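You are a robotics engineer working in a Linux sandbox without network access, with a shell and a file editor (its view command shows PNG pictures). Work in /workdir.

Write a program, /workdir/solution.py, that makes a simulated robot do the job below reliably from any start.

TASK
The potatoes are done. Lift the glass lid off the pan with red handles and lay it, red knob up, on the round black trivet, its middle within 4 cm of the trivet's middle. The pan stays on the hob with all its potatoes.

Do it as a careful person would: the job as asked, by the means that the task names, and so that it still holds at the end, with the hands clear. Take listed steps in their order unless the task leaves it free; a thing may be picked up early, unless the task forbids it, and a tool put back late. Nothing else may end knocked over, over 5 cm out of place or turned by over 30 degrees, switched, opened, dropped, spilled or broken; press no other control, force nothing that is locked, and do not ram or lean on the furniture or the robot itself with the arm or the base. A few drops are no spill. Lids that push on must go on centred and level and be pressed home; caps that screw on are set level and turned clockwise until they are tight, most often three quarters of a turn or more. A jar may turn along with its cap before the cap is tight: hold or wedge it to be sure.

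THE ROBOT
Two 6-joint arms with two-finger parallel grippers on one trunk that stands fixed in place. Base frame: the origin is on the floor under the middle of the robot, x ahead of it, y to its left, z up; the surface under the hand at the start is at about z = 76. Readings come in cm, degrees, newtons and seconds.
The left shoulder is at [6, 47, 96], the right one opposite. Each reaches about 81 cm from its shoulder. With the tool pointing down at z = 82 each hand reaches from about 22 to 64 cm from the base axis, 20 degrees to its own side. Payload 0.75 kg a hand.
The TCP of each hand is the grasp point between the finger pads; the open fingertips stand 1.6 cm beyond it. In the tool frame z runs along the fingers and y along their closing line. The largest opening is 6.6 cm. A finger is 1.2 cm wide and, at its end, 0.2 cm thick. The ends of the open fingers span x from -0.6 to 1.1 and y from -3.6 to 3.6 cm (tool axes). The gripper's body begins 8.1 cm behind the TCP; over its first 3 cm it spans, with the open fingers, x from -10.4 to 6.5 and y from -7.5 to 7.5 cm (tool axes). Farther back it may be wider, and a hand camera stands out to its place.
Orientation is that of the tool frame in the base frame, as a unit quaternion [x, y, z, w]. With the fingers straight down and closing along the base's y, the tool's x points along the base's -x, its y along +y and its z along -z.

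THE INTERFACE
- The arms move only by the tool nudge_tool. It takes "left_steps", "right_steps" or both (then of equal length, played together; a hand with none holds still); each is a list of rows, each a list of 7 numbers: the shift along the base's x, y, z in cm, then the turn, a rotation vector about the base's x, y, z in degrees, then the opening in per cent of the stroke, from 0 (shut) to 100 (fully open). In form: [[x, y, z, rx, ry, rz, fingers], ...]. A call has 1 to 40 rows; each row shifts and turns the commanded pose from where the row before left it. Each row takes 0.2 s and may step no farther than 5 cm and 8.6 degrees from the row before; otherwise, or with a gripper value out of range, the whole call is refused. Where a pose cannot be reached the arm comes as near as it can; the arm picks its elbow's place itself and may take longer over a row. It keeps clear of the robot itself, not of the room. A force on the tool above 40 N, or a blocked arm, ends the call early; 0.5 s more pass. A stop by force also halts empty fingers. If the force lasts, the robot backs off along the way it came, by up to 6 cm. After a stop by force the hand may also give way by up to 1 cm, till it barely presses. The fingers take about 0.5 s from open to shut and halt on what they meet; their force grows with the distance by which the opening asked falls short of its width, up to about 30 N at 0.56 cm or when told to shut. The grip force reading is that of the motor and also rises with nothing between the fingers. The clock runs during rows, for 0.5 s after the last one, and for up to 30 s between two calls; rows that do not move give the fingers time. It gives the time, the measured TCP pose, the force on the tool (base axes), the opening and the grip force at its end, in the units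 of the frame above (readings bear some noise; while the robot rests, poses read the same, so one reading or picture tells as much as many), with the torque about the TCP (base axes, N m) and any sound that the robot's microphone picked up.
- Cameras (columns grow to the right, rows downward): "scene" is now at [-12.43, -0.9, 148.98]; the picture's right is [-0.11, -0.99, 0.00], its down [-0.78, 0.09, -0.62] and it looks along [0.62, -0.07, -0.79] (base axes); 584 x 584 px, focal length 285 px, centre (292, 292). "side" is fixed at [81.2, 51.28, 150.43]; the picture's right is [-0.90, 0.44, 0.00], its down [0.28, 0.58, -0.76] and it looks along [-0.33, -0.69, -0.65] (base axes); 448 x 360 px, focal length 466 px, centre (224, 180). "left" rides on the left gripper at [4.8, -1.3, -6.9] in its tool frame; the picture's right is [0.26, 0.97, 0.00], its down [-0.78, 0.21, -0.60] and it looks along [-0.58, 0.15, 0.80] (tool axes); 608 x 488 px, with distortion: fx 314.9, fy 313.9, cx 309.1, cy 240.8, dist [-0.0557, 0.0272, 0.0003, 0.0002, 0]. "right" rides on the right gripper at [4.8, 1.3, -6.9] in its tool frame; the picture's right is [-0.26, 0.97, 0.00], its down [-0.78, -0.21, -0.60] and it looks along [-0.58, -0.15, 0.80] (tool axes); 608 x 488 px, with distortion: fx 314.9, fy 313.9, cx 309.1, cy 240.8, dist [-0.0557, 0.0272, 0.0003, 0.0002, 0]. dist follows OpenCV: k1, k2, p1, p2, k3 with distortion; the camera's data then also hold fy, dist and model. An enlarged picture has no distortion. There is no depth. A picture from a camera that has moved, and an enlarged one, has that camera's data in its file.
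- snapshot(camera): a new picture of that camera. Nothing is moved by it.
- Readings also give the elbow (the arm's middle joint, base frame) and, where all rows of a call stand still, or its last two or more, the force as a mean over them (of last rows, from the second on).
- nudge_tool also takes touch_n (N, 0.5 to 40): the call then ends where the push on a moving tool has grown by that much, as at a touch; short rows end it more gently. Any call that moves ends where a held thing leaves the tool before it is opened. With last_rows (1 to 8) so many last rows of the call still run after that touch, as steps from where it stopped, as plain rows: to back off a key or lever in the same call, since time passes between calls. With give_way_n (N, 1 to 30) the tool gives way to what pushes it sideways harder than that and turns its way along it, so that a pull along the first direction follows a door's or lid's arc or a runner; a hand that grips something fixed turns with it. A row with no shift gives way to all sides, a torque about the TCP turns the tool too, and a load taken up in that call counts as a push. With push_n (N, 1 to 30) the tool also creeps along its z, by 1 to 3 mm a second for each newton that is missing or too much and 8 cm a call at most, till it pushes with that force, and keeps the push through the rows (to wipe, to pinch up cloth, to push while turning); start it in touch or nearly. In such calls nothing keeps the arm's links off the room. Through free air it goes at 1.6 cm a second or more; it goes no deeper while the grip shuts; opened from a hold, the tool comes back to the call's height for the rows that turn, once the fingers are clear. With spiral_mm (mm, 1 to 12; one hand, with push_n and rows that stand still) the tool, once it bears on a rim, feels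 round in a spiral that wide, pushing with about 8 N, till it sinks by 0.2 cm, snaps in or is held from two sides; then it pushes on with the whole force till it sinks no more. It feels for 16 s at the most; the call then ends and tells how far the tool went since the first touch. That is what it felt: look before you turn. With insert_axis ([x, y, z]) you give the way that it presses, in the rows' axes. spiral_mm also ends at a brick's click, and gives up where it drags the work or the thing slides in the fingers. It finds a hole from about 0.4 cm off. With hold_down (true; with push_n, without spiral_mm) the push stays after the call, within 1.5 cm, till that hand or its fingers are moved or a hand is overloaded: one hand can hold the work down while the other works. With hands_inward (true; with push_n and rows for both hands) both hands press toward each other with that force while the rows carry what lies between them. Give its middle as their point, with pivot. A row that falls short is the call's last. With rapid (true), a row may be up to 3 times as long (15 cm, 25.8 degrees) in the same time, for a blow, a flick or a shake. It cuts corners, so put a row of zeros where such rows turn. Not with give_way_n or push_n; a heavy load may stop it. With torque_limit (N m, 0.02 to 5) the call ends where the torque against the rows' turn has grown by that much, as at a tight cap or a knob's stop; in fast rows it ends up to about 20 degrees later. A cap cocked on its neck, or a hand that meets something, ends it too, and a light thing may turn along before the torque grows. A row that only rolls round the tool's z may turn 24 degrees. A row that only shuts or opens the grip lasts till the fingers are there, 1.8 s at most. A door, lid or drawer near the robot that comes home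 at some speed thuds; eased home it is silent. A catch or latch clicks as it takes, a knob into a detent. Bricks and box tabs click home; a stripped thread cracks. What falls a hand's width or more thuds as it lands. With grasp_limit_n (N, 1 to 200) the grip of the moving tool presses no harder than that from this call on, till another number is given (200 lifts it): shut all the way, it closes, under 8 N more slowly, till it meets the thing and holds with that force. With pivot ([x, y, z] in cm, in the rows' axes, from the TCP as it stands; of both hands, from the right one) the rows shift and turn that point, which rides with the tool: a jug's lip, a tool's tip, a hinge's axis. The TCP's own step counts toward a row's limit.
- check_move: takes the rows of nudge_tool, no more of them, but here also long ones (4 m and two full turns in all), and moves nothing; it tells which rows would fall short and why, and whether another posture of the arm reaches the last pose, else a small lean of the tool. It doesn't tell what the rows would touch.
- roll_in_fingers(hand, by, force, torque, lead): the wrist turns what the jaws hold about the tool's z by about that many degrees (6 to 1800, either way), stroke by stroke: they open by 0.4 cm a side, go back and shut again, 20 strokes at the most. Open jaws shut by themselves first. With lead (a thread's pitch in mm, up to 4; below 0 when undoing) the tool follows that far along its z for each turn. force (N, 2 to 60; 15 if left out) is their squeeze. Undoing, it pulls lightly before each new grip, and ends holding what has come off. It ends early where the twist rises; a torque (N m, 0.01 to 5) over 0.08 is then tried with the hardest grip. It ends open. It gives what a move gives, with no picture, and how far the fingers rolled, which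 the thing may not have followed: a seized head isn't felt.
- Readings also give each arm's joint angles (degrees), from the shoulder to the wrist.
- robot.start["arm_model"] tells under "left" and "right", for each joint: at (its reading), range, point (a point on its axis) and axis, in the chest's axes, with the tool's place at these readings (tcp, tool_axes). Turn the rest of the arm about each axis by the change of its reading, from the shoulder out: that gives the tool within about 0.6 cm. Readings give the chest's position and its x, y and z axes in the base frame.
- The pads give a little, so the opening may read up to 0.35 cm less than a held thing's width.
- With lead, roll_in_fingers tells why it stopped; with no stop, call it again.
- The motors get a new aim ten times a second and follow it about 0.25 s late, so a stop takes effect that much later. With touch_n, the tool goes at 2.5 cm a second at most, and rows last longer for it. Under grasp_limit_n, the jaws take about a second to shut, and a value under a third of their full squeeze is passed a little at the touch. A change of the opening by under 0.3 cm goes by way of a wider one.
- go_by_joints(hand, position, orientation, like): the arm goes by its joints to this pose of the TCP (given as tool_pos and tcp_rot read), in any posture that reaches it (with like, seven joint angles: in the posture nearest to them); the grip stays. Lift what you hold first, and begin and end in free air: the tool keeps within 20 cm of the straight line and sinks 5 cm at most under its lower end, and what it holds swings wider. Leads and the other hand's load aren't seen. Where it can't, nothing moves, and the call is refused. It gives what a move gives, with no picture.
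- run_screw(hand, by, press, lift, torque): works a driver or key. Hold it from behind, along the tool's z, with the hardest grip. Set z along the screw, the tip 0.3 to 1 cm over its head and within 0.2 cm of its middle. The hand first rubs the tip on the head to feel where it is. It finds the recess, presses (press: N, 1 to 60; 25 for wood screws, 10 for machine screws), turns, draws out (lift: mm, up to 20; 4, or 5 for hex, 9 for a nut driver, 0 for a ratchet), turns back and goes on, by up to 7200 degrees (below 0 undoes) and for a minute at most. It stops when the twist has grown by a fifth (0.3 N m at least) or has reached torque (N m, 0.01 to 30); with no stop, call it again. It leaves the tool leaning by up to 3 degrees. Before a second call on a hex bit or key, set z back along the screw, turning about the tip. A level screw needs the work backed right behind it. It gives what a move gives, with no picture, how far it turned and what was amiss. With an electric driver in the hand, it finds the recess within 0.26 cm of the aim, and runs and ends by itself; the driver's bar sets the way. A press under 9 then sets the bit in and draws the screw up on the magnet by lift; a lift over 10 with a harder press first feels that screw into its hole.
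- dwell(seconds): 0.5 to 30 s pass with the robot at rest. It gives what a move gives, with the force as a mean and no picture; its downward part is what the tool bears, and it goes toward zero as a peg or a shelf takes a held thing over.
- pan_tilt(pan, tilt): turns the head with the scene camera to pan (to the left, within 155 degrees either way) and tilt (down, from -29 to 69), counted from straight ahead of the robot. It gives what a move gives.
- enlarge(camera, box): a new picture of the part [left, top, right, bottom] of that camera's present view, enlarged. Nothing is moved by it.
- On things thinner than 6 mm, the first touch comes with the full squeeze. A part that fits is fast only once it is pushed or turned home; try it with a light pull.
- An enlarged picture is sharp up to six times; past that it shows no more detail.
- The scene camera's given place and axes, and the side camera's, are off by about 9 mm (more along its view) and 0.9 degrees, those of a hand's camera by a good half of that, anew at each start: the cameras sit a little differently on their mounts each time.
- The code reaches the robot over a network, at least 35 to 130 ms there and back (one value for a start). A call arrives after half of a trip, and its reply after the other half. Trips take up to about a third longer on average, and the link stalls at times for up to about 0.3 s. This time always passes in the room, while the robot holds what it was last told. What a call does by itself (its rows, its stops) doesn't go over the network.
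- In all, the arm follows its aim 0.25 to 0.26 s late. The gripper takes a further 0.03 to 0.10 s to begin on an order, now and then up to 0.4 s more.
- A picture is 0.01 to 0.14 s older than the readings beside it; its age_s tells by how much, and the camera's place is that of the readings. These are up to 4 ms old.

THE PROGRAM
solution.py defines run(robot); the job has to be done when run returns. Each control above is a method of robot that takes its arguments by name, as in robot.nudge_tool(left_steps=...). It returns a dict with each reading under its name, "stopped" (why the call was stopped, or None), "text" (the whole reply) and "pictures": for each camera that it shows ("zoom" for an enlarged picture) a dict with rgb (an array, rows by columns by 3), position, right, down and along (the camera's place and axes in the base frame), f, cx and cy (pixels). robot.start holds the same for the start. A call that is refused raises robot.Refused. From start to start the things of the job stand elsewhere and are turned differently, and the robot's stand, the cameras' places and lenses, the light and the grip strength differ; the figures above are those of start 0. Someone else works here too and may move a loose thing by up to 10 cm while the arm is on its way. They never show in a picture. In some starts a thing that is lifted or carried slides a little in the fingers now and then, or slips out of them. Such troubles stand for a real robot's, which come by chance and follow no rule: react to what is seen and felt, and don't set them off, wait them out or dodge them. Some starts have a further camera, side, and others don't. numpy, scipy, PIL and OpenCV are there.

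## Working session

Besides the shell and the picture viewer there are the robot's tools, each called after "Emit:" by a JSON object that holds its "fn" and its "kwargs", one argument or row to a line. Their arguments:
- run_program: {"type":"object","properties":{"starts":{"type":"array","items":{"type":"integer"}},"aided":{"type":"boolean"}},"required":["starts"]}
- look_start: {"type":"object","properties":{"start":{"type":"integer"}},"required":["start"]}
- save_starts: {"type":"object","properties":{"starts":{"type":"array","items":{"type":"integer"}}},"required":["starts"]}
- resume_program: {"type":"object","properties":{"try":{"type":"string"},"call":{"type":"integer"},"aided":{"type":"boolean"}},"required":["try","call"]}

Start 0 reads:
clock: 0.0
left_tool_pos: [38.08, 17.32, 99.86]
left_tcp_rot: [0.001, 1.0, 0.004, -0.005]
left_wrist_force: [1.1, 0.4, 0.4]
left_ft_torque: [0.02, 0.04, 0.0]
left_grip_width: 6.6
left_finger_force: 0.1
left_joint angles: [42.8, 16.3, 0.0, 79.9, 0.1, 84.6, 42.6]
left_elbow: [16.49, 37.63, 123.05]
right_tool_pos: [38.21, -16.9, 97.71]
right_tcp_rot: [-0.001, 1.0, -0.004, -0.004]
right_wrist_force: [-0.4, -0.4, -0.1]
right_ft_torque: [0.01, 0.01, -0.05]
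right_grip_width: 6.61
right_finger_force: 0.2
right_joint angles: [43.1, 17.7, 0.0, 82.1, 0.0, 81.0, 42.9]
right_elbow: [16.66, -37.01, 122.59]
chest position: [-0.0, 0.01, 95.99]
chest axes: [[1.0, -0.0002, 0.0], [0.0002, 1.0, 0.0], [0.0, 0.0, 1.0]]
head pan, tilt: [-6.2, 51.8]
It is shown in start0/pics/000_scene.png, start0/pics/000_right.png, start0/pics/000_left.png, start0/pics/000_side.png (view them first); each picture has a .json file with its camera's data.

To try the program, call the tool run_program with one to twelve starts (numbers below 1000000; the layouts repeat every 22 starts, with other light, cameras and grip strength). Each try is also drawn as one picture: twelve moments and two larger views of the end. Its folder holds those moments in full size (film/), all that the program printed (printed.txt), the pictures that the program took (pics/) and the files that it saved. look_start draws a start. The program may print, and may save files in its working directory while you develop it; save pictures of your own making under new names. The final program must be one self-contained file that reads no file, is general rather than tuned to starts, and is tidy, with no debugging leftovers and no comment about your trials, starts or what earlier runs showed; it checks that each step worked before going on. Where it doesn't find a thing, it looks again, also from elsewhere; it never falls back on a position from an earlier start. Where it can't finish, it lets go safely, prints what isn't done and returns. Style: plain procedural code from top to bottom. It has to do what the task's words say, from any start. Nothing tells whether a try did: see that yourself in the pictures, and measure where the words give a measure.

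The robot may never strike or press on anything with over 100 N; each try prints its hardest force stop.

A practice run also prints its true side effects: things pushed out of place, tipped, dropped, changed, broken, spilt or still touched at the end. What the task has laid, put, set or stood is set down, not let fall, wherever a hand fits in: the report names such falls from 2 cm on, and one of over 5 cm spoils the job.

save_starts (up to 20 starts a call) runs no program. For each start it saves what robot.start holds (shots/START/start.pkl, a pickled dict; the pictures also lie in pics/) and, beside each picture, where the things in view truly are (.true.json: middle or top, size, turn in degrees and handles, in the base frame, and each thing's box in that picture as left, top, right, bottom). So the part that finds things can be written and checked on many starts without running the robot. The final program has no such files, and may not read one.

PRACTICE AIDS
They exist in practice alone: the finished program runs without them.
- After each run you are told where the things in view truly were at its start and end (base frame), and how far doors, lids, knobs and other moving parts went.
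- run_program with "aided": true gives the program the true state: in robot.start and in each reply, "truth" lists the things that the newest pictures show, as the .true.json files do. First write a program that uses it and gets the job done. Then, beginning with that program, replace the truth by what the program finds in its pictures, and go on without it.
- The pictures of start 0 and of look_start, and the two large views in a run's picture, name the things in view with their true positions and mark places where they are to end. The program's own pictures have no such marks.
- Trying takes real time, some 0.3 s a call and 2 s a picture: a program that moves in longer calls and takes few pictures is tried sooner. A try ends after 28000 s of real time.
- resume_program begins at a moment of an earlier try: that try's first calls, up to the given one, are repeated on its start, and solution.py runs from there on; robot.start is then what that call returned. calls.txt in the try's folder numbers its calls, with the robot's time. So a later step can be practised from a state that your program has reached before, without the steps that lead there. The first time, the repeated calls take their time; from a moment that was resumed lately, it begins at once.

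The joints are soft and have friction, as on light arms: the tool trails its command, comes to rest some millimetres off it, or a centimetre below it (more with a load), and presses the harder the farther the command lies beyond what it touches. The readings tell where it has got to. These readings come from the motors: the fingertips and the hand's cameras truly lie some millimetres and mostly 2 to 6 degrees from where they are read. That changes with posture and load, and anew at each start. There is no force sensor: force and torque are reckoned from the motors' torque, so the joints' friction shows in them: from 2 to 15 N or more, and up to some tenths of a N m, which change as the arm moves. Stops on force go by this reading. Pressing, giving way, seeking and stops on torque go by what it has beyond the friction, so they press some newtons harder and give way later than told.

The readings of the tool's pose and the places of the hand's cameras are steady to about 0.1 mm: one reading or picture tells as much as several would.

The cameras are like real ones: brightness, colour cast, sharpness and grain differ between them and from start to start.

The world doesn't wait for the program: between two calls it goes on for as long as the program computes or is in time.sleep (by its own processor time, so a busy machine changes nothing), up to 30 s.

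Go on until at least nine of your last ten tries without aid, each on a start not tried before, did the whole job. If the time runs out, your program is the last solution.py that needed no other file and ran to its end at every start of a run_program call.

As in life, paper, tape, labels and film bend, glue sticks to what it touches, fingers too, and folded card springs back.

```bash
cd /workdir; ls -laR . | head -50; cat start0/pics/*.json; nproc; python3 -V
```

```text
.:
total 16
drwxr-xr-x  4 agent agent 4096 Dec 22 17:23 .
drwxr-xr-x 22 root  root  4096 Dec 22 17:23 ..
drwxr-xr-x  2 agent agent 4096 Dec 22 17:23 pics
drwxr-xr-x  3 agent agent 4096 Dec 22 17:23 start0

./pics:
total 8
drwxr-xr-x 2 agent agent 4096 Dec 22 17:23 .
drwxr-xr-x 4 agent agent 4096 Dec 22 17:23 ..

./start0:
total 12
drwxr-xr-x 3 agent agent 4096 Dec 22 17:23 .
drwxr-xr-x 4 agent agent 4096 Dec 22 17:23 ..
drwxr-xr-x 2 agent agent 4096 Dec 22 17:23 pics

./start0/pics:
total 1352
drwxr-xr-x 2 agent agent   4096 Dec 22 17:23 .
drwxr-xr-x 3 agent agent   4096 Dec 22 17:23 ..
-rw-r--r-- 1 agent agent    271 Jan  1  1970 000_left.json
-rw-r--r-- 1 agent agent 341333 Jan  1  1970 000_left.png
-rw-r--r-- 1 agent agent    273 Jan  1  1970 000_right.json
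-rw-r--r-- 1 agent agent 351211 Jan  1  1970 000_right.png
-rw-r--r-- 1 agent agent    195 Jan  1  1970 000_scene.json
-rw-r--r-- 1 agent agent 395671 Jan  1  1970 000_scene.png
-rw-r--r-- 1 agent agent    194 Jan  1  1970 000_side.json
-rw-r--r-- 1 agent agent 264234 Jan  1  1970 000_side.png
{"position": [33.38, 15.91, 106.79], "right": [-0.2545, 0.967, 0.0125], "down": [0.7823, 0.1983, 0.5903], "along": [0.5684, 0.16, -0.8071], "f": 314.9, "cx": 309.1, "cy": 240.8, "fy": 313.9, "dist": [-0.0557, 0.0272, 0.0003, 0.0002, 0], "model": "radial", "age_s": 0.049}{"position": [33.52, -15.59, 104.72], "right": [0.2547, 0.967, -0.0096], "down": [0.781, -0.1998, 0.5917], "along": [0.5703, -0.1582, -0.806], "f": 314.9, "cx": 309.1, "cy": 240.8, "fy": 313.9, "dist": [-0.0557, 0.0272, 0.0003, 0.0002, 0], "model": "radial", "age_s": 0.05}{"position": [-12.43, -0.9, 148.98], "right": [-0.1083, -0.9941, 0.0], "down": [-0.7809, 0.085, -0.6189], "along": [0.6152, -0.067, -0.7855], "f": 285.3, "cx": 292.0, "cy": 292.0, "age_s": 0.045}{"position": [81.2, 51.28, 150.43], "right": [-0.8996, 0.4367, 0.0], "down": [0.2819, 0.5807, -0.7638], "along": [-0.3335, -0.6871, -0.6455], "f": 465.8, "cx": 224.0, "cy": 180.0, "age_s": 0.04}2
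Python 3.13.15
```

View /workdir/start0/pics/000_scene.png

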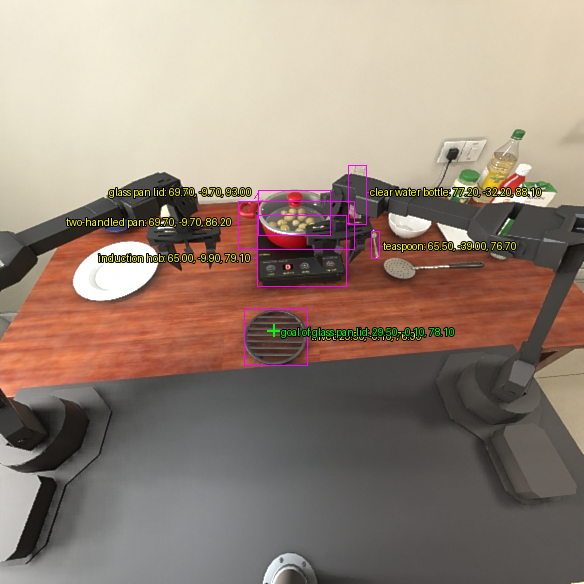

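View /workdir/start0/pics/000_right.png

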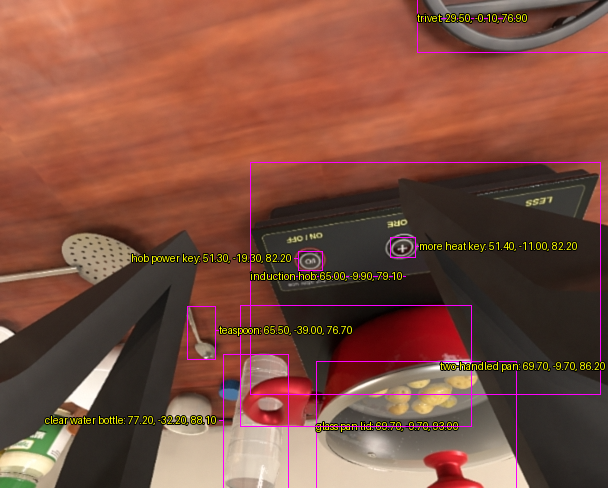

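View /workdir/start0/pics/000_left.png

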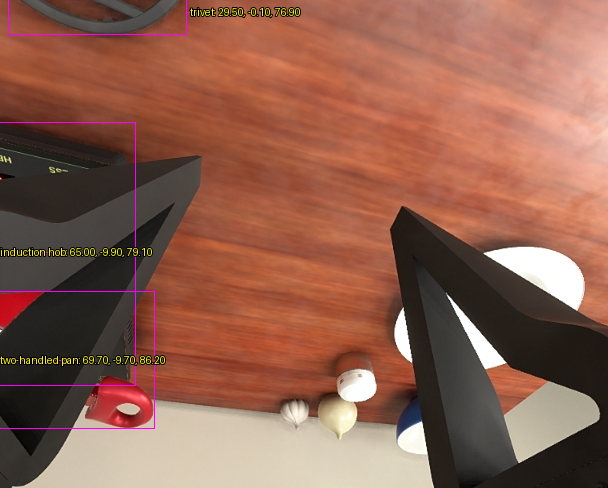

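View /workdir/start0/pics/000_side.png

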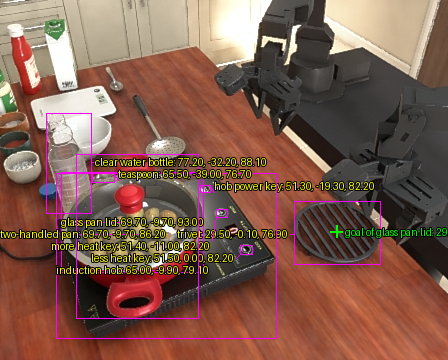

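Emit:
{"fn": "save_starts", "kwargs": {
  "starts": [0,1,2,3,4,5,6,7,8,9,10,11,12,13,14,15,16,17,18,19]
}}

```text
shots/0: start.pkl, pics/000_scene.true.json, pics/000_right.true.json, pics/000_left.true.json, pics/000_side.true.json
shots/1: start.pkl, pics/000_scene.true.json, pics/000_right.true.json, pics/000_left.true.json, pics/000_side.true.json
shots/2: start.pkl, pics/000_scene.true.json, pics/000_right.true.json, pics/000_left.true.json, pics/000_side.true.json
shots/3: start.pkl, pics/000_scene.true.json, pics/000_right.true.json, pics/000_left.true.json, pics/000_side.true.json
shots/4: start.pkl, pics/000_scene.true.json, pics/000_right.true.json, pics/000_left.true.json, pics/000_side.true.json
shots/5: start.pkl, pics/000_scene.true.json, pics/000_right.true.json, pics/000_left.true.json, pics/000_side.true.json
shots/6: start.pkl, pics/000_scene.true.json, pics/000_right.true.json, pics/000_left.true.json, pics/000_side.true.json
shots/7: start.pkl, pics/000_scene.true.json, pics/000_right.true.json, pics/000_left.true.json, pics/000_side.true.json
shots/8: start.pkl, pics/000_scene.true.json, pics/000_right.true.json, pics/000_left.true.json, pics/000_side.true.json
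shots/9: start.pkl, pics/000_scene.true.json, pics/000_right.true.json, pics/000_left.true.json, pics/000_side.true.json
shots/10: start.pkl, pics/000_scene.true.json, pics/000_right.true.json, pics/000_left.true.json, pics/000_side.true.json
shots/11: start.pkl, pics/000_scene.true.json, pics/000_right.true.json, pics/000_left.true.json, pics/000_side.true.json
shots/12: start.pkl, pics/000_scene.true.json, pics/000_right.true.json, pics/000_left.true.json, pics/000_side.true.json
shots/13: start.pkl, pics/000_scene.true.json, pics/000_right.true.json, pics/000_left.true.json, pics/000_side.true.json
shots/14: start.pkl, pics/000_scene.true.json, pics/000_right.true.json, pics/000_left.true.json, pics/000_side.true.json
shots/15: start.pkl, pics/000_scene.true.json, pics/000_right.true.json, pics/000_left.true.json, pics/000_side.true.json
shots/16: start.pkl, pics/000_scene.true.json, pics/000_right.true.json, pics/000_left.true.json, pics/000_side.true.json
shots/17: start.pkl, pics/000_scene.true.json, pics/000_right.true.json, pics/000_left.true.json, pics/000_side.true.json
shots/18: start.pkl, pics/000_scene.true.json, pics/000_right.true.json, pics/000_left.true.json, pics/000_side.true.json
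shots/19: start.pkl, pics/000_scene.true.json, pics/000_right.true.json, pics/000_left.true.json, pics/000_side.true.json
```

```bash
cd /workdir; ls shots/0 shots/0/pics; cat shots/0/pics/000_scene.true.json; echo; cat shots/0/pics/000_side.true.json; echo; python3 -c "
import pickle
d=pickle.load(open('shots/0/start.pkl','rb'))
for k,v in d.items():
    if k=='pictures':
        for c,p in v.items(): print(c,{a:(b.shape if a=='rgb' else b) for a,b in p.items()})
    else: print(k,':',v)
"
```

```text
shots/0:
pics
start.pkl

shots/0/pics:
000_left.json
000_left.png
000_left.true.json
000_right.json
000_right.png
000_right.true.json
000_scene.json
000_scene.png
000_scene.true.json
000_side.json
000_side.png
000_side.true.json
{"time_s": 0.0, "things": [{"name": "glass pan lid", "centre": [69.7, -9.7, 93.0], "size": [25.1, 25.1, 7.2], "yaw": -90.0, "tilt": 0, "foot_top_z": [89.5, 96.6], "handles": [[69.7, -9.7, 95.7]], "box": [258, 190, 330, 235]}, {"name": "trivet", "centre": [29.5, -0.1, 76.9], "size": [18.0, 18.0, 1.8], "yaw": -97.0, "tilt": 0, "foot_top_z": [76.0, 77.8], "box": [244, 309, 307, 365]}, {"name": "hob power key", "centre": [51.3, -19.3, 82.2], "handles": [[51.3, -19.3, 82.3]], "moves": "slides", "axis": [0.0, 0.0, -1.0], "now": -0.0, "shut_open": [0.0, 0.2]}, {"name": "more heat key", "centre": [51.4, -11.0, 82.2], "handles": [[51.4, -11.0, 82.3]], "moves": "slides", "axis": [0.0, 0.0, -1.0], "now": -0.0, "shut_open": [0.0, 0.2]}, {"name": "less heat key", "centre": [51.5, 0.0, 82.2], "handles": [[51.5, 0.0, 82.3]], "moves": "slides", "axis": [0.0, 0.0, -1.0], "now": -0.0, "shut_open": [0.0, 0.2]}, {"name": "induction hob", "centre": [65.0, -9.9, 79.1], "size": [27.9, 35.6, 6.2], "yaw": -90.0, "tilt": 0, "foot_top_z": [76.0, 82.2], "box": [257, 215, 346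, 286]}, {"name": "two-handled pan", "centre": [69.7, -9.7, 86.2], "size": [40.7, 24.7, 8.0], "yaw": -107.0, "tilt": 0, "foot_top_z": [82.2, 90.2], "handles": [[63.9, -28.0, 89.2], [75.5, 8.7, 89.2]], "box": [238, 201, 354, 249]}, {"name": "teaspoon", "centre": [65.5, -39.0, 76.7], "size": [14.0, 2.9, 1.4], "yaw": -6.0, "tilt": 0, "foot_top_z": [76.0, 77.4], "handles": [[63.6, -38.8, 76.7]], "box": [371, 231, 379, 258]}, {"name": "clear water bottle", "centre": [77.2, -32.2, 88.1], "size": [7.0, 7.0, 24.3], "yaw": -90.0, "tilt": 0, "foot_top_z": [76.0, 100.3], "box": [348, 165, 366, 224]}]}
{"time_s": 0.0, "things": [{"name": "glass pan lid", "centre": [69.7, -9.7, 93.0], "size": [25.1, 25.1, 7.2], "yaw": -90.0, "tilt": 0, "foot_top_z": [89.5, 96.6], "handles": [[69.7, -9.7, 95.7]], "box": [61, 172, 203, 272]}, {"name": "trivet", "centre": [29.5, -0.1, 76.9], "size": [18.0, 18.0, 1.8], "yaw": -97.0, "tilt": 0, "foot_top_z": [76.0, 77.8], "box": [294, 201, 380, 264]}, {"name": "hob power key", "centre": [51.3, -19.3, 82.2], "handles": [[51.3, -19.3, 82.3]], "moves": "slides", "axis": [0.0, 0.0, -1.0], "now": -0.0, "shut_open": [0.0, 0.2], "box": [200, 185, 210, 192]}, {"name": "more heat key", "centre": [51.4, -11.0, 82.2], "handles": [[51.4, -11.0, 82.3]], "moves": "slides", "axis": [0.0, 0.0, -1.0], "now": -0.0, "shut_open": [0.0, 0.2], "box": [216, 209, 227, 217]}, {"name": "less heat key", "centre": [51.5, 0.0, 82.2], "handles": [[51.5, 0.0, 82.3]], "moves": "slides", "axis": [0.0, 0.0, -1.0], "now": -0.0, "shut_open": [0.0, 0.2], "box": [240, 245, 252, 254]}, {"name": "induction hob", "centre": [65.0, -9.9, 79.1], "size": [27.9, 35.6, 6.2], "yaw": -90.0, "tilt": 0, "foot_top_z": [76.0, 82.2], "box": [56, 173, 276, 338]}, {"name": "two-handled pan", "centre": [69.7, -9.7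, 86.2], "size": [40.7, 24.7, 8.0], "yaw": -107.0, "tilt": 0, "foot_top_z": [82.2, 90.2], "handles": [[63.9, -28.0, 89.2], [75.5, 8.7, 89.2]], "box": [76, 154, 198, 318]}, {"name": "teaspoon", "centre": [65.5, -39.0, 76.7], "size": [14.0, 2.9, 1.4], "yaw": -6.0, "tilt": 0, "foot_top_z": [76.0, 77.4], "handles": [[63.6, -38.8, 76.7]], "box": [92, 173, 114, 182]}, {"name": "clear water bottle", "centre": [77.2, -32.2, 88.1], "size": [7.0, 7.0, 24.3], "yaw": -90.0, "tilt": 0, "foot_top_z": [76.0, 100.3], "box": [46, 113, 91, 213]}]}
stopped : None
text : clock: 0.0
left_tool_pos: [38.08, 17.32, 99.86]
left_tcp_rot: [0.001, 1.0, 0.004, -0.005]
left_wrist_force: [1.1, 0.4, 0.4]
left_ft_torque: [0.02, 0.04, 0.0]
left_grip_width: 6.6
left_finger_force: 0.1
left_joint angles: [42.8, 16.3, 0.0, 79.9, 0.1, 84.6, 42.6]
left_elbow: [16.49, 37.63, 123.05]
right_tool_pos: [38.21, -16.9, 97.71]
right_tcp_rot: [-0.001, 1.0, -0.004, -0.004]
right_wrist_force: [-0.4, -0.4, -0.1]
right_ft_torque: [0.01, 0.01, -0.05]
right_grip_width: 6.61
right_finger_force: 0.2
right_joint angles: [43.1, 17.7, 0.0, 82.1, 0.0, 81.0, 42.9]
right_elbow: [16.66, -37.01, 122.59]
chest position: [-0.0, 0.01, 95.99]
chest axes: [[1.0, -0.0002, 0.0], [0.0002, 1.0, 0.0], [0.0, 0.0, 1.0]]
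head pan, tilt: [-6.2, 51.8]
clock : 0.0
left_tool_pos : [38.08, 17.32, 99.86]
left_tcp_rot : [0.001, 1.0, 0.004, -0.005]
left_wrist_force : [1.1, 0.4, 0.4]
left_ft_torque : [0.02, 0.04, 0.0]
left_grip_width : 6.6
left_finger_force : 0.1
left_joint angles : [42.8, 16.3, 0.0, 79.9, 0.1, 84.6, 42.6]
left_elbow : [16.49, 37.63, 123.05]
right_tool_pos : [38.21, -16.9, 97.71]
right_tcp_rot : [-0.001, 1.0, -0.004, -0.004]
right_wrist_force : [-0.4, -0.4, -0.1]
right_ft_torque : [0.01, 0.01, -0.05]
right_grip_width : 6.61
right_finger_force : 0.2
right_joint angles : [43.1, 17.7, 0.0, 82.1, 0.0, 81.0, 42.9]
right_elbow : [16.66, -37.01, 122.59]
chest position : [-0.0, 0.01, 95.99]
chest axes : [[1.0, -0.0002, 0.0], [0.0002, 1.0, 0.0], [0.0, 0.0, 1.0]]
head pan, tilt : [-6.2, 51.8]
scene {'position': array([-12.43,  -0.9 , 148.98]), 'right': array([-0.1083, -0.9941,  0.    ]), 'down': array([-0.7809,  0.085 , -0.6189]), 'along': array([ 0.6152, -0.067 , -0.7855]), 'f': 285.3, 'cx': 292.0, 'cy': 292.0, 'age_s': 0.045, 'rgb': (584, 584, 3)}
right {'position': array([ 33.52, -15.59, 104.72]), 'right': array([ 0.2547,  0.967 , -0.0096]), 'down': array([ 0.781 , -0.1998,  0.5917]), 'along': array([ 0.5703, -0.1582, -0.806 ]), 'f': 314.9, 'cx': 309.1, 'cy': 240.8, 'fy': 313.9, 'dist': array([-0.0557,  0.0272,  0.0003,  0.0002,  0.    ]), 'model': 'radial', 'age_s': 0.05, 'rgb': (488, 608, 3)}
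left {'position': array([ 33.38,  15.91, 106.79]), 'right': array([-0.2545,  0.967 ,  0.0125]), 'down': array([0.7823, 0.1983, 0.5903]), 'along': array([ 0.5684,  0.16  , -0.8071]), 'f': 314.9, 'cx': 309.1, 'cy': 240.8, 'fy': 313.9, 'dist': array([-0.0557,  0.0272,  0.0003,  0.0002,  0.    ]), 'model': 'radial', 'age_s': 0.049, 'rgb': (488, 608, 3)}
side {'position': array([ 81.2 ,  51.28, 150.43]), 'right': array([-0.8996,  0.4367,  0.    ]), 'down': array([ 0.2819,  0.5807, -0.7638]), 'along': array([-0.3335, -0.6871, -0.6455]), 'f': 465.8, 'cx': 224.0, 'cy': 180.0, 'age_s': 0.04, 'rgb': (360, 448, 3)}
arm_model : {'left': {'at': [42.77, 16.32, 0.0, 79.92, 0.07, 84.59, 42.64], 'range': [[-175.0, 175.0], [-104.0, 70.0], [0.0, 0.0], [2.0, 178.0], [-175.0, 175.0], [-105.0, 126.0], [-175.0, 175.0]], 'point': [[6.0, 47.0, -4.8], [6.0, 47.0, 0.0], [6.0, 47.0, 0.0], [16.38, 37.4, 27.12], [30.98, 23.9, 24.94], [38.28, 17.15, 23.86], [38.16, 17.24, 13.38]], 'axis': [[0.0, 0.0, -1.0], [0.679, 0.7341, 0.0], [0.0, 0.0, 0.0], [0.679, 0.7341, 0.0], [-0.7298, 0.675, 0.1088], [0.6789, 0.7342, -0.0011], [0.0114, -0.009, 0.9999]], 'slides': [False, False, False, False, False, False, False], 'tcp': [38.06, 17.33, 3.88], 'tool_axes': [[-0.9999, 0.0013, 0.0107], [0.0014, 1.0, 0.009], [-0.0106, 0.009, -0.9999]]}, 'right': {'at': [43.07, 17.68, 0.0, 82.07, 0.0, 80.96, 42.93], 'range': [[-175.0, 175.0], [-104.0, 70.0], [0.0, 0.0], [2.0, 178.0], [-175.0, 175.0], [-105.0, 126.0], [-175.0, 175.0]], 'point': [[6.0, -47.0, -4.81], [6.0, -47.0, 0.0], [6.0, -47.0, 0.0], [16.8, -36.9, 26.77], [31.2, -23.44, 23.39], [38.4, -16.71, 21.69], [38.31, -16.8, 11.22]], 'axis': [[0.0, 0.0, 1.0], [-0.6828, 0.7306, 0.0], [0.0, 0.0, 0.0], [-0.6828, 0.7306, 0.0], [0.72, 0.673, -0.1693], [-0.6828, 0.7306, 0.0001],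 [-0.0091, -0.0084, -0.9999]], 'slides': [False, False, False, False, False, False, False], 'tcp': [38.23, -16.88, 1.72], 'tool_axes': [[-1.0, -0.0015, 0.0084], [-0.0016, 1.0, -0.0084], [-0.0083, -0.0084, -0.9999]]}}
```

Emit:
{"fn": "save_starts", "kwargs": {
  "starts": [20,21,22,23,24,25,26,27,28,29,30,31,32,33,34,35,36,37,38,39]
}}

```text
shots/20: start.pkl, pics/000_scene.true.json, pics/000_right.true.json, pics/000_left.true.json, pics/000_side.true.json
shots/21: start.pkl, pics/000_scene.true.json, pics/000_right.true.json, pics/000_left.true.json, pics/000_side.true.json
shots/22: start.pkl, pics/000_scene.true.json, pics/000_right.true.json, pics/000_left.true.json, pics/000_side.true.json
shots/23: start.pkl, pics/000_scene.true.json, pics/000_right.true.json, pics/000_left.true.json, pics/000_side.true.json
shots/24: start.pkl, pics/000_scene.true.json, pics/000_right.true.json, pics/000_left.true.json, pics/000_side.true.json
shots/25: start.pkl, pics/000_scene.true.json, pics/000_right.true.json, pics/000_left.true.json, pics/000_side.true.json
shots/26: start.pkl, pics/000_scene.true.json, pics/000_right.true.json, pics/000_left.true.json, pics/000_side.true.json
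shots/27: start.pkl, pics/000_scene.true.json, pics/000_right.true.json, pics/000_left.true.json, pics/000_side.true.json
shots/28: start.pkl, pics/000_scene.true.json, pics/000_right.true.json, pics/000_left.true.json, pics/000_side.true.json
shots/29: start.pkl, pics/000_scene.true.json, pics/000_right.true.json, pics/000_left.true.json, pics/000_side.true.json
shots/30: start.pkl, pics/000_scene.true.json, pics/000_right.true.json, pics/000_left.true.json, pics/000_side.true.json
shots/31: start.pkl, pics/000_scene.true.json, pics/000_right.true.json, pics/000_left.true.json, pics/000_side.true.json
shots/32: start.pkl, pics/000_scene.true.json, pics/000_right.true.json, pics/000_left.true.json, pics/000_side.true.json
shots/33: start.pkl, pics/000_scene.true.json, pics/000_right.true.json, pics/000_left.true.json, pics/000_side.true.json
shots/34: start.pkl, pics/000_scene.true.json, pics/000_right.true.json, pics/000_left.true.json, pics/000_side.true.json
shots/35: start.pkl, pics/000_scene.true.json, pics/000_right.true.json, pics/000_left.true.json, pics/000_side.true.json
shots/36: start.pkl, pics/000_scene.true.json, pics/000_right.true.json, pics/000_left.true.json, pics/000_side.true.json
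shots/37: start.pkl, pics/000_scene.true.json, pics/000_right.true.json, pics/000_left.true.json, pics/000_side.true.json
shots/38: start.pkl, pics/000_scene.true.json, pics/000_right.true.json, pics/000_left.true.json, pics/000_side.true.json
shots/39: start.pkl, pics/000_scene.true.json, pics/000_right.true.json, pics/000_left.true.json, pics/000_side.true.json
```

```bash
cd /workdir; cat > tab.py <<'E'
import pickle,json,glob,numpy as np
from PIL import Image
ims=[]
for s in range(40):
    d=pickle.load(open(f'shots/{s}/start.pkl','rb'))
    T={}
    for f in glob.glob(f'shots/{s}/pics/*.true.json'):
        for t in json.load(open(f))['things']: T[t['name']]=t
    l=T['glass pan lid'];t=T['trivet']
    print(s,'lid',l['centre'],l['size'],l['handles'][0][2],l['foot_top_z'],'tr',t['centre'],t['size'],'pan',T['two-handled pan']['yaw'],list(d['pictures']),d['head pan, tilt'],d['pictures']['scene']['position'],d['pictures']['scene']['f'])
    print('     ',d['left_tool_pos'],d['right_tool_pos'],d['chest position'],[ (k,T[k]['centre']) for k in T if 'key' not in k and k not in('glass pan lid','trivet','two-handled pan')])
    ims.append(d['pictures']['scene']['rgb'])
for k in range(0,24,12):
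    a=ims[k:k+12]
    Image.fromarray(np.vstack([np.hstack([x[80:460] for x in a[i:i+3]]) for i in range(0,12,3)])).save(f'm{k}.png')
E
python3 tab.py
```

```text
0 lid [69.7, -9.7, 93.0] [25.1, 25.1, 7.2] 95.7 [89.5, 96.6] tr [29.5, -0.1, 76.9] [18.0, 18.0, 1.8] pan -107.0 ['scene', 'right', 'left', 'side'] [-6.2, 51.8] [-12.43  -0.9  148.98] 285.3
      [38.08, 17.32, 99.86] [38.21, -16.9, 97.71] [-0.0, 0.01, 95.99] [('induction hob', [65.0, -9.9, 79.1]), ('teaspoon', [65.5, -39.0, 76.7]), ('clear water bottle', [77.2, -32.2, 88.1])]Traceback (most recent call last):
  File "/workdir/tab.py", line 10, in <module>
    print(s,'lid',l['centre'],l['size'],l['handles'][0][2],l['foot_top_z'],'tr',t['centre'],t['size'],'pan',T['two-handled pan']['yaw'],list(d['pictures']),d['head pan, tilt'],d['pictures']['scene']['position'],d['pictures']['scene']['f'])
                                                                                                            ~^^^^^^^^^^^^^^^^^^^
KeyError: 'two-handled pan'
```

```bash
cd /workdir; cat > tab.py <<'E'
import pickle,json,glob,numpy as np
from PIL import Image
ims=[]
for s in range(40):
    d=pickle.load(open(f'shots/{s}/start.pkl','rb'))
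    T={}
    for f in glob.glob(f'shots/{s}/pics/*.true.json'):
        for t in json.load(open(f))['things']: T[t['name']]=t
    l=T['glass pan lid'];t=T['trivet']
    print(s,'lid',l['centre'],l['size'],l['handles'][0][2],l['foot_top_z'],'tr',t['centre'],t['size'],len(d['pictures']),d['head pan, tilt'],d['pictures']['scene']['position'],d['pictures']['scene']['f'])
    if s<22: print('     ',d['left_tool_pos'],d['right_tool_pos'],[ (k,T[k]['centre']) for k in T if 'key' not in k and k not in('glass pan lid','trivet')])
    ims.append(d['pictures']['scene']['rgb'])
for k in range(0,24,12):
    a=ims[k:k+12]
    Image.fromarray(np.vstack([np.hstack([x[80:460] for x in a[i:i+3]]) for i in range(0,12,3)])).save(f'm{k}.png')
E
python3 tab.py
```

```text
0 lid [69.7, -9.7, 93.0] [25.1, 25.1, 7.2] 95.7 [89.5, 96.6] tr [29.5, -0.1, 76.9] [18.0, 18.0, 1.8] 4 [-6.2, 51.8] [-12.43  -0.9  148.98] 285.3
      [38.08, 17.32, 99.86] [38.21, -16.9, 97.71] [('induction hob', [65.0, -9.9, 79.1]), ('two-handled pan', [69.7, -9.7, 86.2]), ('teaspoon', [65.5, -39.0, 76.7]), ('clear water bottle', [77.2, -32.2, 88.1])]
1 lid [69.7, -4.7, 93.0] [25.1, 25.1, 7.2] 95.7 [89.5, 96.6] tr [29.5, 5.9, 76.9] [18.0, 18.0, 1.8] 4 [9.1, 56.9] [-13.08   1.23 148.27] 235.8
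      [36.15, 21.13, 102.99] [28.07, -7.31, 104.76] []
2 lid [69.7, -4.7, 93.0] [25.1, 25.1, 7.2] 95.7 [89.5, 96.6] tr [31.7, -16.7, 76.9] [18.0, 18.0, 1.8] 4 [-16.8, 58.6] [-13.53  -2.16 148.03] 256.3
      [28.75, -3.31, 92.87] [36.03, -38.87, 105.38] [('skimmer', [51.5, -51.0, 76.9]), ('induction hob', [65.0, -4.9, 79.1]), ('two-handled pan', [69.8, -4.7, 86.2]), ('teaspoon', [65.5, -34.0, 76.7]), ('sauce bowl', [71.0, -47.5, 79.4])]
3 lid [69.7, -9.7, 93.0] [25.1, 25.1, 7.2] 95.7 [89.5, 96.6] tr [29.5, 6.2, 76.9] [18.0, 18.0, 1.8] 4 [1.6, 50.8] [-12.26   0.24 149.12] 283.1
      [38.31, 31.42, 103.52] [37.05, -65.66, 100.1] [('skimmer', [51.5, -56.0, 76.9]), ('spoon', [54.0, -87.5, 76.9]), ('kitchen scale tare button', [60.9, -80.0, 77.9]), ('kitchen scale', [69.5, -74.5, 76.9]), ('sauce bowl', [71.0, -52.5, 79.4]), ('long life milk carton', [67.5, -92.0, 86.1]), ('serving plate', [60.0, 56.9, 77.2])]
4 lid [74.7, -9.7, 93.0] [25.1, 25.1, 7.2] 95.7 [89.5, 96.6] tr [32.5, -10.6, 76.9] [18.0, 18.0, 1.8] 4 [-9.6, 49.3] [-12.23  -1.44 149.33] 277.0
      [34.8, 6.17, 95.96] [44.32, -40.45, 96.4] [('skimmer', [56.5, -56.0, 76.9]), ('teaspoon', [70.5, -39.0, 76.7]), ('right table drawer', [44.9, -60.0, 66.1]), ('sauce bowl', [76.0, -52.5, 79.4]), ('clear water bottle', [82.2, -32.2, 88.1]), ('induction hob', [70.0, -9.9, 79.1]), ('two-handled pan', [74.8, -9.7, 86.2])]
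5 lid [69.7, -14.7, 93.0] [25.1, 25.1, 7.2] 95.7 [89.5, 96.6] tr [30.1, -9.5, 76.9] [18.0, 18.0, 1.8] 4 [-2.0, 49.2] [-12.1   -0.3  149.35] 230.0
      [35.05, 5.32, 102.76] [43.28, -31.55, 99.65] [('induction hob', [65.0, -14.9, 79.1]), ('two-handled pan', [69.8, -14.7, 86.2]), ('teaspoon', [65.5, -44.0, 76.7]), ('clear water bottle', [77.2, -37.2, 88.1]), ('skimmer', [51.5, -61.0, 76.9]), ('sauce bowl', [71.0, -57.5, 79.4])]
6 lid [69.7, -4.7, 93.0] [25.1, 25.1, 7.2] 95.7 [89.5, 96.6] tr [34.0, -6.2, 76.9] [18.0, 18.0, 1.8] 4 [5.6, 56.6] [-12.99   0.75 148.3 ] 271.9
      [33.73, 10.74, 104.59] [46.22, -34.87, 99.45] [('skimmer', [51.5, -51.0, 76.9]), ('teaspoon', [65.5, -34.0, 76.7]), ('sauce bowl', [71.0, -47.5, 79.4]), ('clear water bottle', [77.2, -27.2, 88.1]), ('induction hob', [65.0, -4.9, 79.1]), ('two-handled pan', [69.8, -4.7, 86.2]), ('blue bottle cap', [82.5, -35.0, 76.8])]
7 lid [69.7, -4.7, 93.0] [25.1, 25.1, 7.2] 95.7 [89.5, 96.6] tr [30.7, -2.8, 76.9] [18.0, 18.0, 1.8] 4 [4.7, 56.7] [-12.99   0.64 148.28] 255.9
      [34.25, 9.04, 102.49] [38.37, -16.52, 96.28] [('induction hob', [65.0, -4.9, 79.1]), ('two-handled pan', [69.7, -4.7, 86.2]), ('teaspoon', [65.5, -34.0, 76.7]), ('clear water bottle', [77.2, -27.2, 88.1]), ('skimmer', [51.5, -51.0, 76.9])]
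8 lid [69.7, -9.7, 93.0] [25.1, 25.1, 7.2] 95.7 [89.5, 96.6] tr [34.1, -15.5, 76.9] [18.0, 18.0, 1.8] 4 [3.7, 55.2] [-12.79   0.52 148.49] 230.3
      [29.0, -0.19, 103.33] [39.53, -38.38, 100.17] [('skimmer', [51.5, -56.0, 76.9]), ('teaspoon', [65.5, -39.0, 76.7]), ('sauce bowl', [71.0, -52.5, 79.4]), ('clear water bottle', [77.2, -32.2, 88.1]), ('induction hob', [65.0, -9.9, 79.1]), ('two-handled pan', [69.8, -9.7, 86.2])]
9 lid [69.7, -4.7, 93.0] [25.1, 25.1, 7.2] 95.7 [89.5, 96.6] tr [31.2, 10.8, 76.9] [18.0, 18.0, 1.8] 4 [12.3, 50.2] [-12.39   1.82 149.21] 230.8
      [37.77, 31.96, 95.81] [39.26, -61.6, 102.33] [('skimmer', [51.5, -51.0, 76.9]), ('spoon', [54.0, -82.5, 76.9]), ('kitchen scale tare button', [60.9, -75.0, 77.9]), ('kitchen scale', [69.5, -69.5, 76.9]), ('long life milk carton', [67.5, -87.0, 86.1]), ('sauce bowl', [71.0, -47.5, 79.4]), ('serving plate', [60.0, 62.3, 77.2])]
10 lid [69.7, -9.7, 93.0] [25.1, 25.1, 7.2] 95.7 [89.5, 96.6] tr [28.3, 1.5, 76.9] [18.0, 18.0, 1.8] 4 [-11.0, 54.0] [-12.79  -1.53 148.65] 303.1
      [32.44, 14.19, 100.76] [32.77, -13.52, 105.82] [('induction hob', [65.0, -9.9, 79.1]), ('two-handled pan', [69.7, -9.7, 86.2])]
11 lid [69.7, -9.7, 93.0] [25.1, 25.1, 7.2] 95.7 [89.5, 96.6] tr [30.7, -12.1, 76.9] [18.0, 18.0, 1.8] 4 [-6.9, 52.6] [-12.53  -0.98 148.85] 252.2
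      [35.36, -1.06, 97.16] [36.06, -35.88, 102.09] [('induction hob', [65.0, -9.9, 79.1]), ('skimmer', [51.5, -56.0, 76.9]), ('two-handled pan', [69.8, -9.7, 86.2]), ('teaspoon', [65.5, -39.0, 76.7]), ('clear water bottle', [77.2, -32.2, 88.1])]
12 lid [74.7, -14.7, 93.0] [25.1, 25.1, 7.2] 95.7 [89.5, 96.6] tr [39.4, -20.6, 76.9] [18.0, 18.0, 1.8] 4 [-7.9, 43.1] [-11.58  -1.26 150.3 ] 263.1
      [28.89, -1.35, 92.81] [34.73, -42.09, 106.11] [('skimmer', [56.5, -61.0, 76.9])]
13 lid [59.7, 46.0, 93.0] [25.1, 25.1, 7.2] 95.7 [89.5, 96.6] tr [40.5, 6.4, 76.9] [18.0, 18.0, 1.8] 4 [24.7, 49.3] [-12.89   3.59 149.34] 234.4
      [28.41, 75.55, 101.2] [33.89, -10.19, 100.32] [('dial', [31.0, 85.2, 80.8]), ('kitchen timer', [31.0, 85.2, 77.7]), ('onion', [39.0, 95.3, 79.9]), ('serving plate', [9.0, 82.9, 77.2]), ('garlic bulb', [46.8, 92.5, 78.6]), ('potato bowl', [23.1, 106.3, 79.5]), ('spare potato', [24.4, 107.5, 78.2]), ('two-handled pan', [59.7, 46.0, 86.2])]
14 lid [69.7, -14.7, 93.0] [25.1, 25.1, 7.2] 95.7 [89.5, 96.6] tr [28.2, -29.0, 76.9] [18.0, 18.0, 1.8] 4 [-27.7, 55.5] [-13.73  -3.66 148.44] 238.8
      [28.69, -3.53, 92.7] [28.17, -35.15, 95.36] [('induction hob', [65.0, -14.9, 79.1]), ('skimmer', [51.5, -61.0, 76.9]), ('two-handled pan', [69.8, -14.7, 86.2])]
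15 lid [69.7, -9.7, 93.0] [25.1, 25.1, 7.2] 95.7 [89.5, 96.6] tr [29.4, -6.3, 76.9] [18.0, 18.0, 1.8] 4 [-6.1, 48.4] [-12.05  -0.92 149.48] 238.1
      [34.99, 5.31, 98.04] [47.74, -34.46, 95.12] [('teaspoon', [65.5, -39.0, 76.7]), ('skimmer', [51.5, -56.0, 76.9]), ('clear water bottle', [77.2, -32.2, 88.1]), ('sauce bowl', [71.0, -52.5, 79.4]), ('induction hob', [65.0, -9.9, 79.1]), ('two-handled pan', [69.7, -9.7, 86.2]), ('blue bottle cap', [82.5, -40.0, 76.8])]
16 lid [69.7, -9.7, 93.0] [25.1, 25.1, 7.2] 95.7 [89.5, 96.6] tr [29.8, -14.3, 76.9] [18.0, 18.0, 1.8] 4 [-4.2, 56.1] [-12.91  -0.58 148.37] 272.7
      [28.91, 0.38, 94.94] [29.17, -39.77, 97.48] [('skimmer', [51.5, -56.0, 76.9]), ('induction hob', [65.0, -9.9, 79.1]), ('two-handled pan', [69.8, -9.7, 86.2]), ('teaspoon', [65.5, -39.0, 76.7])]
17 lid [69.7, -14.7, 93.0] [25.1, 25.1, 7.2] 95.7 [89.5, 96.6] tr [34.5, -5.0, 76.9] [18.0, 18.0, 1.8] 4 [-24.6, 44.6] [-12.45  -3.77 150.07] 234.5
      [27.39, 9.56, 105.72] [35.01, -22.89, 105.88] [('induction hob', [65.0, -14.9, 79.1]), ('two-handled pan', [69.7, -14.7, 86.2])]
18 lid [69.7, -9.7, 93.0] [25.1, 25.1, 7.2] 95.7 [89.5, 96.6] tr [30.4, -6.2, 76.9] [18.0, 18.0, 1.8] 4 [-19.4, 54.4] [-13.13  -2.66 148.6 ] 223.0
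      [35.12, 5.06, 103.09] [34.22, -24.12, 104.42] [('induction hob', [65.0, -9.9, 79.1]), ('two-handled pan', [69.7, -9.7, 86.2])]
19 lid [69.7, -14.7, 93.0] [25.1, 25.1, 7.2] 95.7 [89.5, 96.6] tr [28.7, -10.3, 76.9] [18.0, 18.0, 1.8] 4 [-21.0, 58.0] [-13.64  -2.71 148.1 ] 267.4
      [28.98, 0.3, 103.95] [43.95, -38.02, 97.24] [('teaspoon', [65.5, -44.0, 76.7]), ('skimmer', [51.5, -61.0, 76.9]), ('clear water bottle', [77.2, -37.2, 88.1]), ('induction hob', [65.0, -14.9, 79.1]), ('two-handled pan', [69.8, -14.7, 86.2]), ('sauce bowl', [71.0, -57.5, 79.4]), ('blue bottle cap', [82.5, -45.0, 76.8])]
20 lid [69.7, -9.7, 93.0] [25.1, 25.1, 7.2] 95.7 [89.5, 96.6] tr [28.6, -20.7, 76.9] [18.0, 18.0, 1.8] 4 [-23.7, 45.3] [-12.46  -3.62 149.95] 228.7
      [28.96, -1.08, 98.14] [25.12, -39.04, 95.89] [('skimmer', [51.5, -56.0, 76.9]), ('induction hob', [65.0, -9.9, 79.1]), ('two-handled pan', [69.8, -9.7, 86.2])]
21 lid [69.7, -9.7, 93.0] [25.1, 25.1, 7.2] 95.7 [89.5, 96.6] tr [29.2, 1.4, 76.9] [18.0, 18.0, 1.8] 4 [-6.1, 48.9] [-12.11  -0.92 149.4 ] 277.5
      [40.98, 25.11, 102.06] [32.45, -14.08, 104.05] [('induction hob', [65.0, -9.9, 79.1]), ('two-handled pan', [69.8, -9.7, 86.2])]
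22 lid [69.7, -9.7, 93.0] [25.1, 25.1, 7.2] 95.7 [89.5, 96.6] tr [29.5, -0.1, 76.9] [18.0, 18.0, 1.8] 4 [1.3, 45.5] [-11.71   0.21 149.93] 252.6
23 lid [69.7, -4.7, 93.0] [25.1, 25.1, 7.2] 95.7 [89.5, 96.6] tr [29.5, 5.9, 76.9] [18.0, 18.0, 1.8] 4 [-7.3, 47.6] [-12.    -1.12 149.6 ] 292.7
24 lid [69.7, -4.7, 93.0] [25.1, 25.1, 7.2] 95.7 [89.5, 96.6] tr [31.7, -16.7, 76.9] [18.0, 18.0, 1.8] 4 [-0.2, 56.4] [-1.2930e+01 -3.0000e-02  1.4832e+02] 220.2
25 lid [69.7, -9.7, 93.0] [25.1, 25.1, 7.2] 95.7 [89.5, 96.6] tr [29.5, 6.2, 76.9] [18.0, 18.0, 1.8] 4 [-3.8, 47.8] [-11.96  -0.58 149.56] 270.2
26 lid [74.7, -9.7, 93.0] [25.1, 25.1, 7.2] 95.7 [89.5, 96.6] tr [32.5, -10.6, 76.9] [18.0, 18.0, 1.8] 4 [-1.4, 52.8] [-12.5   -0.2  148.83] 223.2
27 lid [69.7, -14.7, 93.0] [25.1, 25.1, 7.2] 95.7 [89.5, 96.6] tr [30.1, -9.5, 76.9] [18.0, 18.0, 1.8] 4 [-10.5, 57.3] [-13.17  -1.4  148.2 ] 254.1
28 lid [69.7, -4.7, 93.0] [25.1, 25.1, 7.2] 95.7 [89.5, 96.6] tr [34.0, -6.2, 76.9] [18.0, 18.0, 1.8] 4 [7.0, 53.7] [-12.66   0.99 148.7 ] 254.3
29 lid [69.7, -4.7, 93.0] [25.1, 25.1, 7.2] 95.7 [89.5, 96.6] tr [30.7, -2.8, 76.9] [18.0, 18.0, 1.8] 4 [-2.1, 55.3] [-12.79  -0.29 148.48] 251.0
30 lid [69.7, -9.7, 93.0] [25.1, 25.1, 7.2] 95.7 [89.5, 96.6] tr [34.1, -15.5, 76.9] [18.0, 18.0, 1.8] 4 [-15.4, 48.4] [-12.32  -2.31 149.47] 288.5
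31 lid [69.7, -4.7, 93.0] [25.1, 25.1, 7.2] 95.7 [89.5, 96.6] tr [31.2, 10.8, 76.9] [18.0, 18.0, 1.8] 4 [3.2, 53.2] [-12.56   0.46 148.76] 277.0
32 lid [69.7, -9.7, 93.0] [25.1, 25.1, 7.2] 95.7 [89.5, 96.6] tr [28.3, 1.5, 76.9] [18.0, 18.0, 1.8] 4 [-11.1, 53.8] [-12.77  -1.56 148.68] 285.4
33 lid [69.7, -9.7, 93.0] [25.1, 25.1, 7.2] 95.7 [89.5, 96.6] tr [30.7, -12.1, 76.9] [18.0, 18.0, 1.8] 4 [-7.6, 51.9] [-12.46  -1.09 148.96] 232.2
34 lid [74.7, -14.7, 93.0] [25.1, 25.1, 7.2] 95.7 [89.5, 96.6] tr [39.4, -20.6, 76.9] [18.0, 18.0, 1.8] 4 [-5.5, 41.6] [-11.4   -0.9  150.54] 292.2
35 lid [59.7, 46.0, 93.0] [25.1, 25.1, 7.2] 95.7 [89.5, 96.6] tr [40.5, 6.4, 76.9] [18.0, 18.0, 1.8] 4 [15.7, 51.3] [-12.63   2.27 149.04] 277.7
36 lid [69.7, -14.7, 93.0] [25.1, 25.1, 7.2] 95.7 [89.5, 96.6] tr [28.2, -29.0, 76.9] [18.0, 18.0, 1.8] 4 [-11.0, 54.2] [-12.81  -1.53 148.63] 270.9
37 lid [69.7, -9.7, 93.0] [25.1, 25.1, 7.2] 95.7 [89.5, 96.6] tr [29.4, -6.3, 76.9] [18.0, 18.0, 1.8] 4 [-17.5, 45.9] [-12.16  -2.68 149.85] 246.9
38 lid [69.7, -9.7, 93.0] [25.1, 25.1, 7.2] 95.7 [89.5, 96.6] tr [29.8, -14.3, 76.9] [18.0, 18.0, 1.8] 4 [-17.4, 53.4] [-12.94  -2.43 148.74] 276.6
39 lid [69.7, -14.7, 93.0] [25.1, 25.1, 7.2] 95.7 [89.5, 96.6] tr [34.5, -5.0, 76.9] [18.0, 18.0, 1.8] 4 [-13.0, 49.7] [-12.36  -1.92 149.29] 281.7
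```

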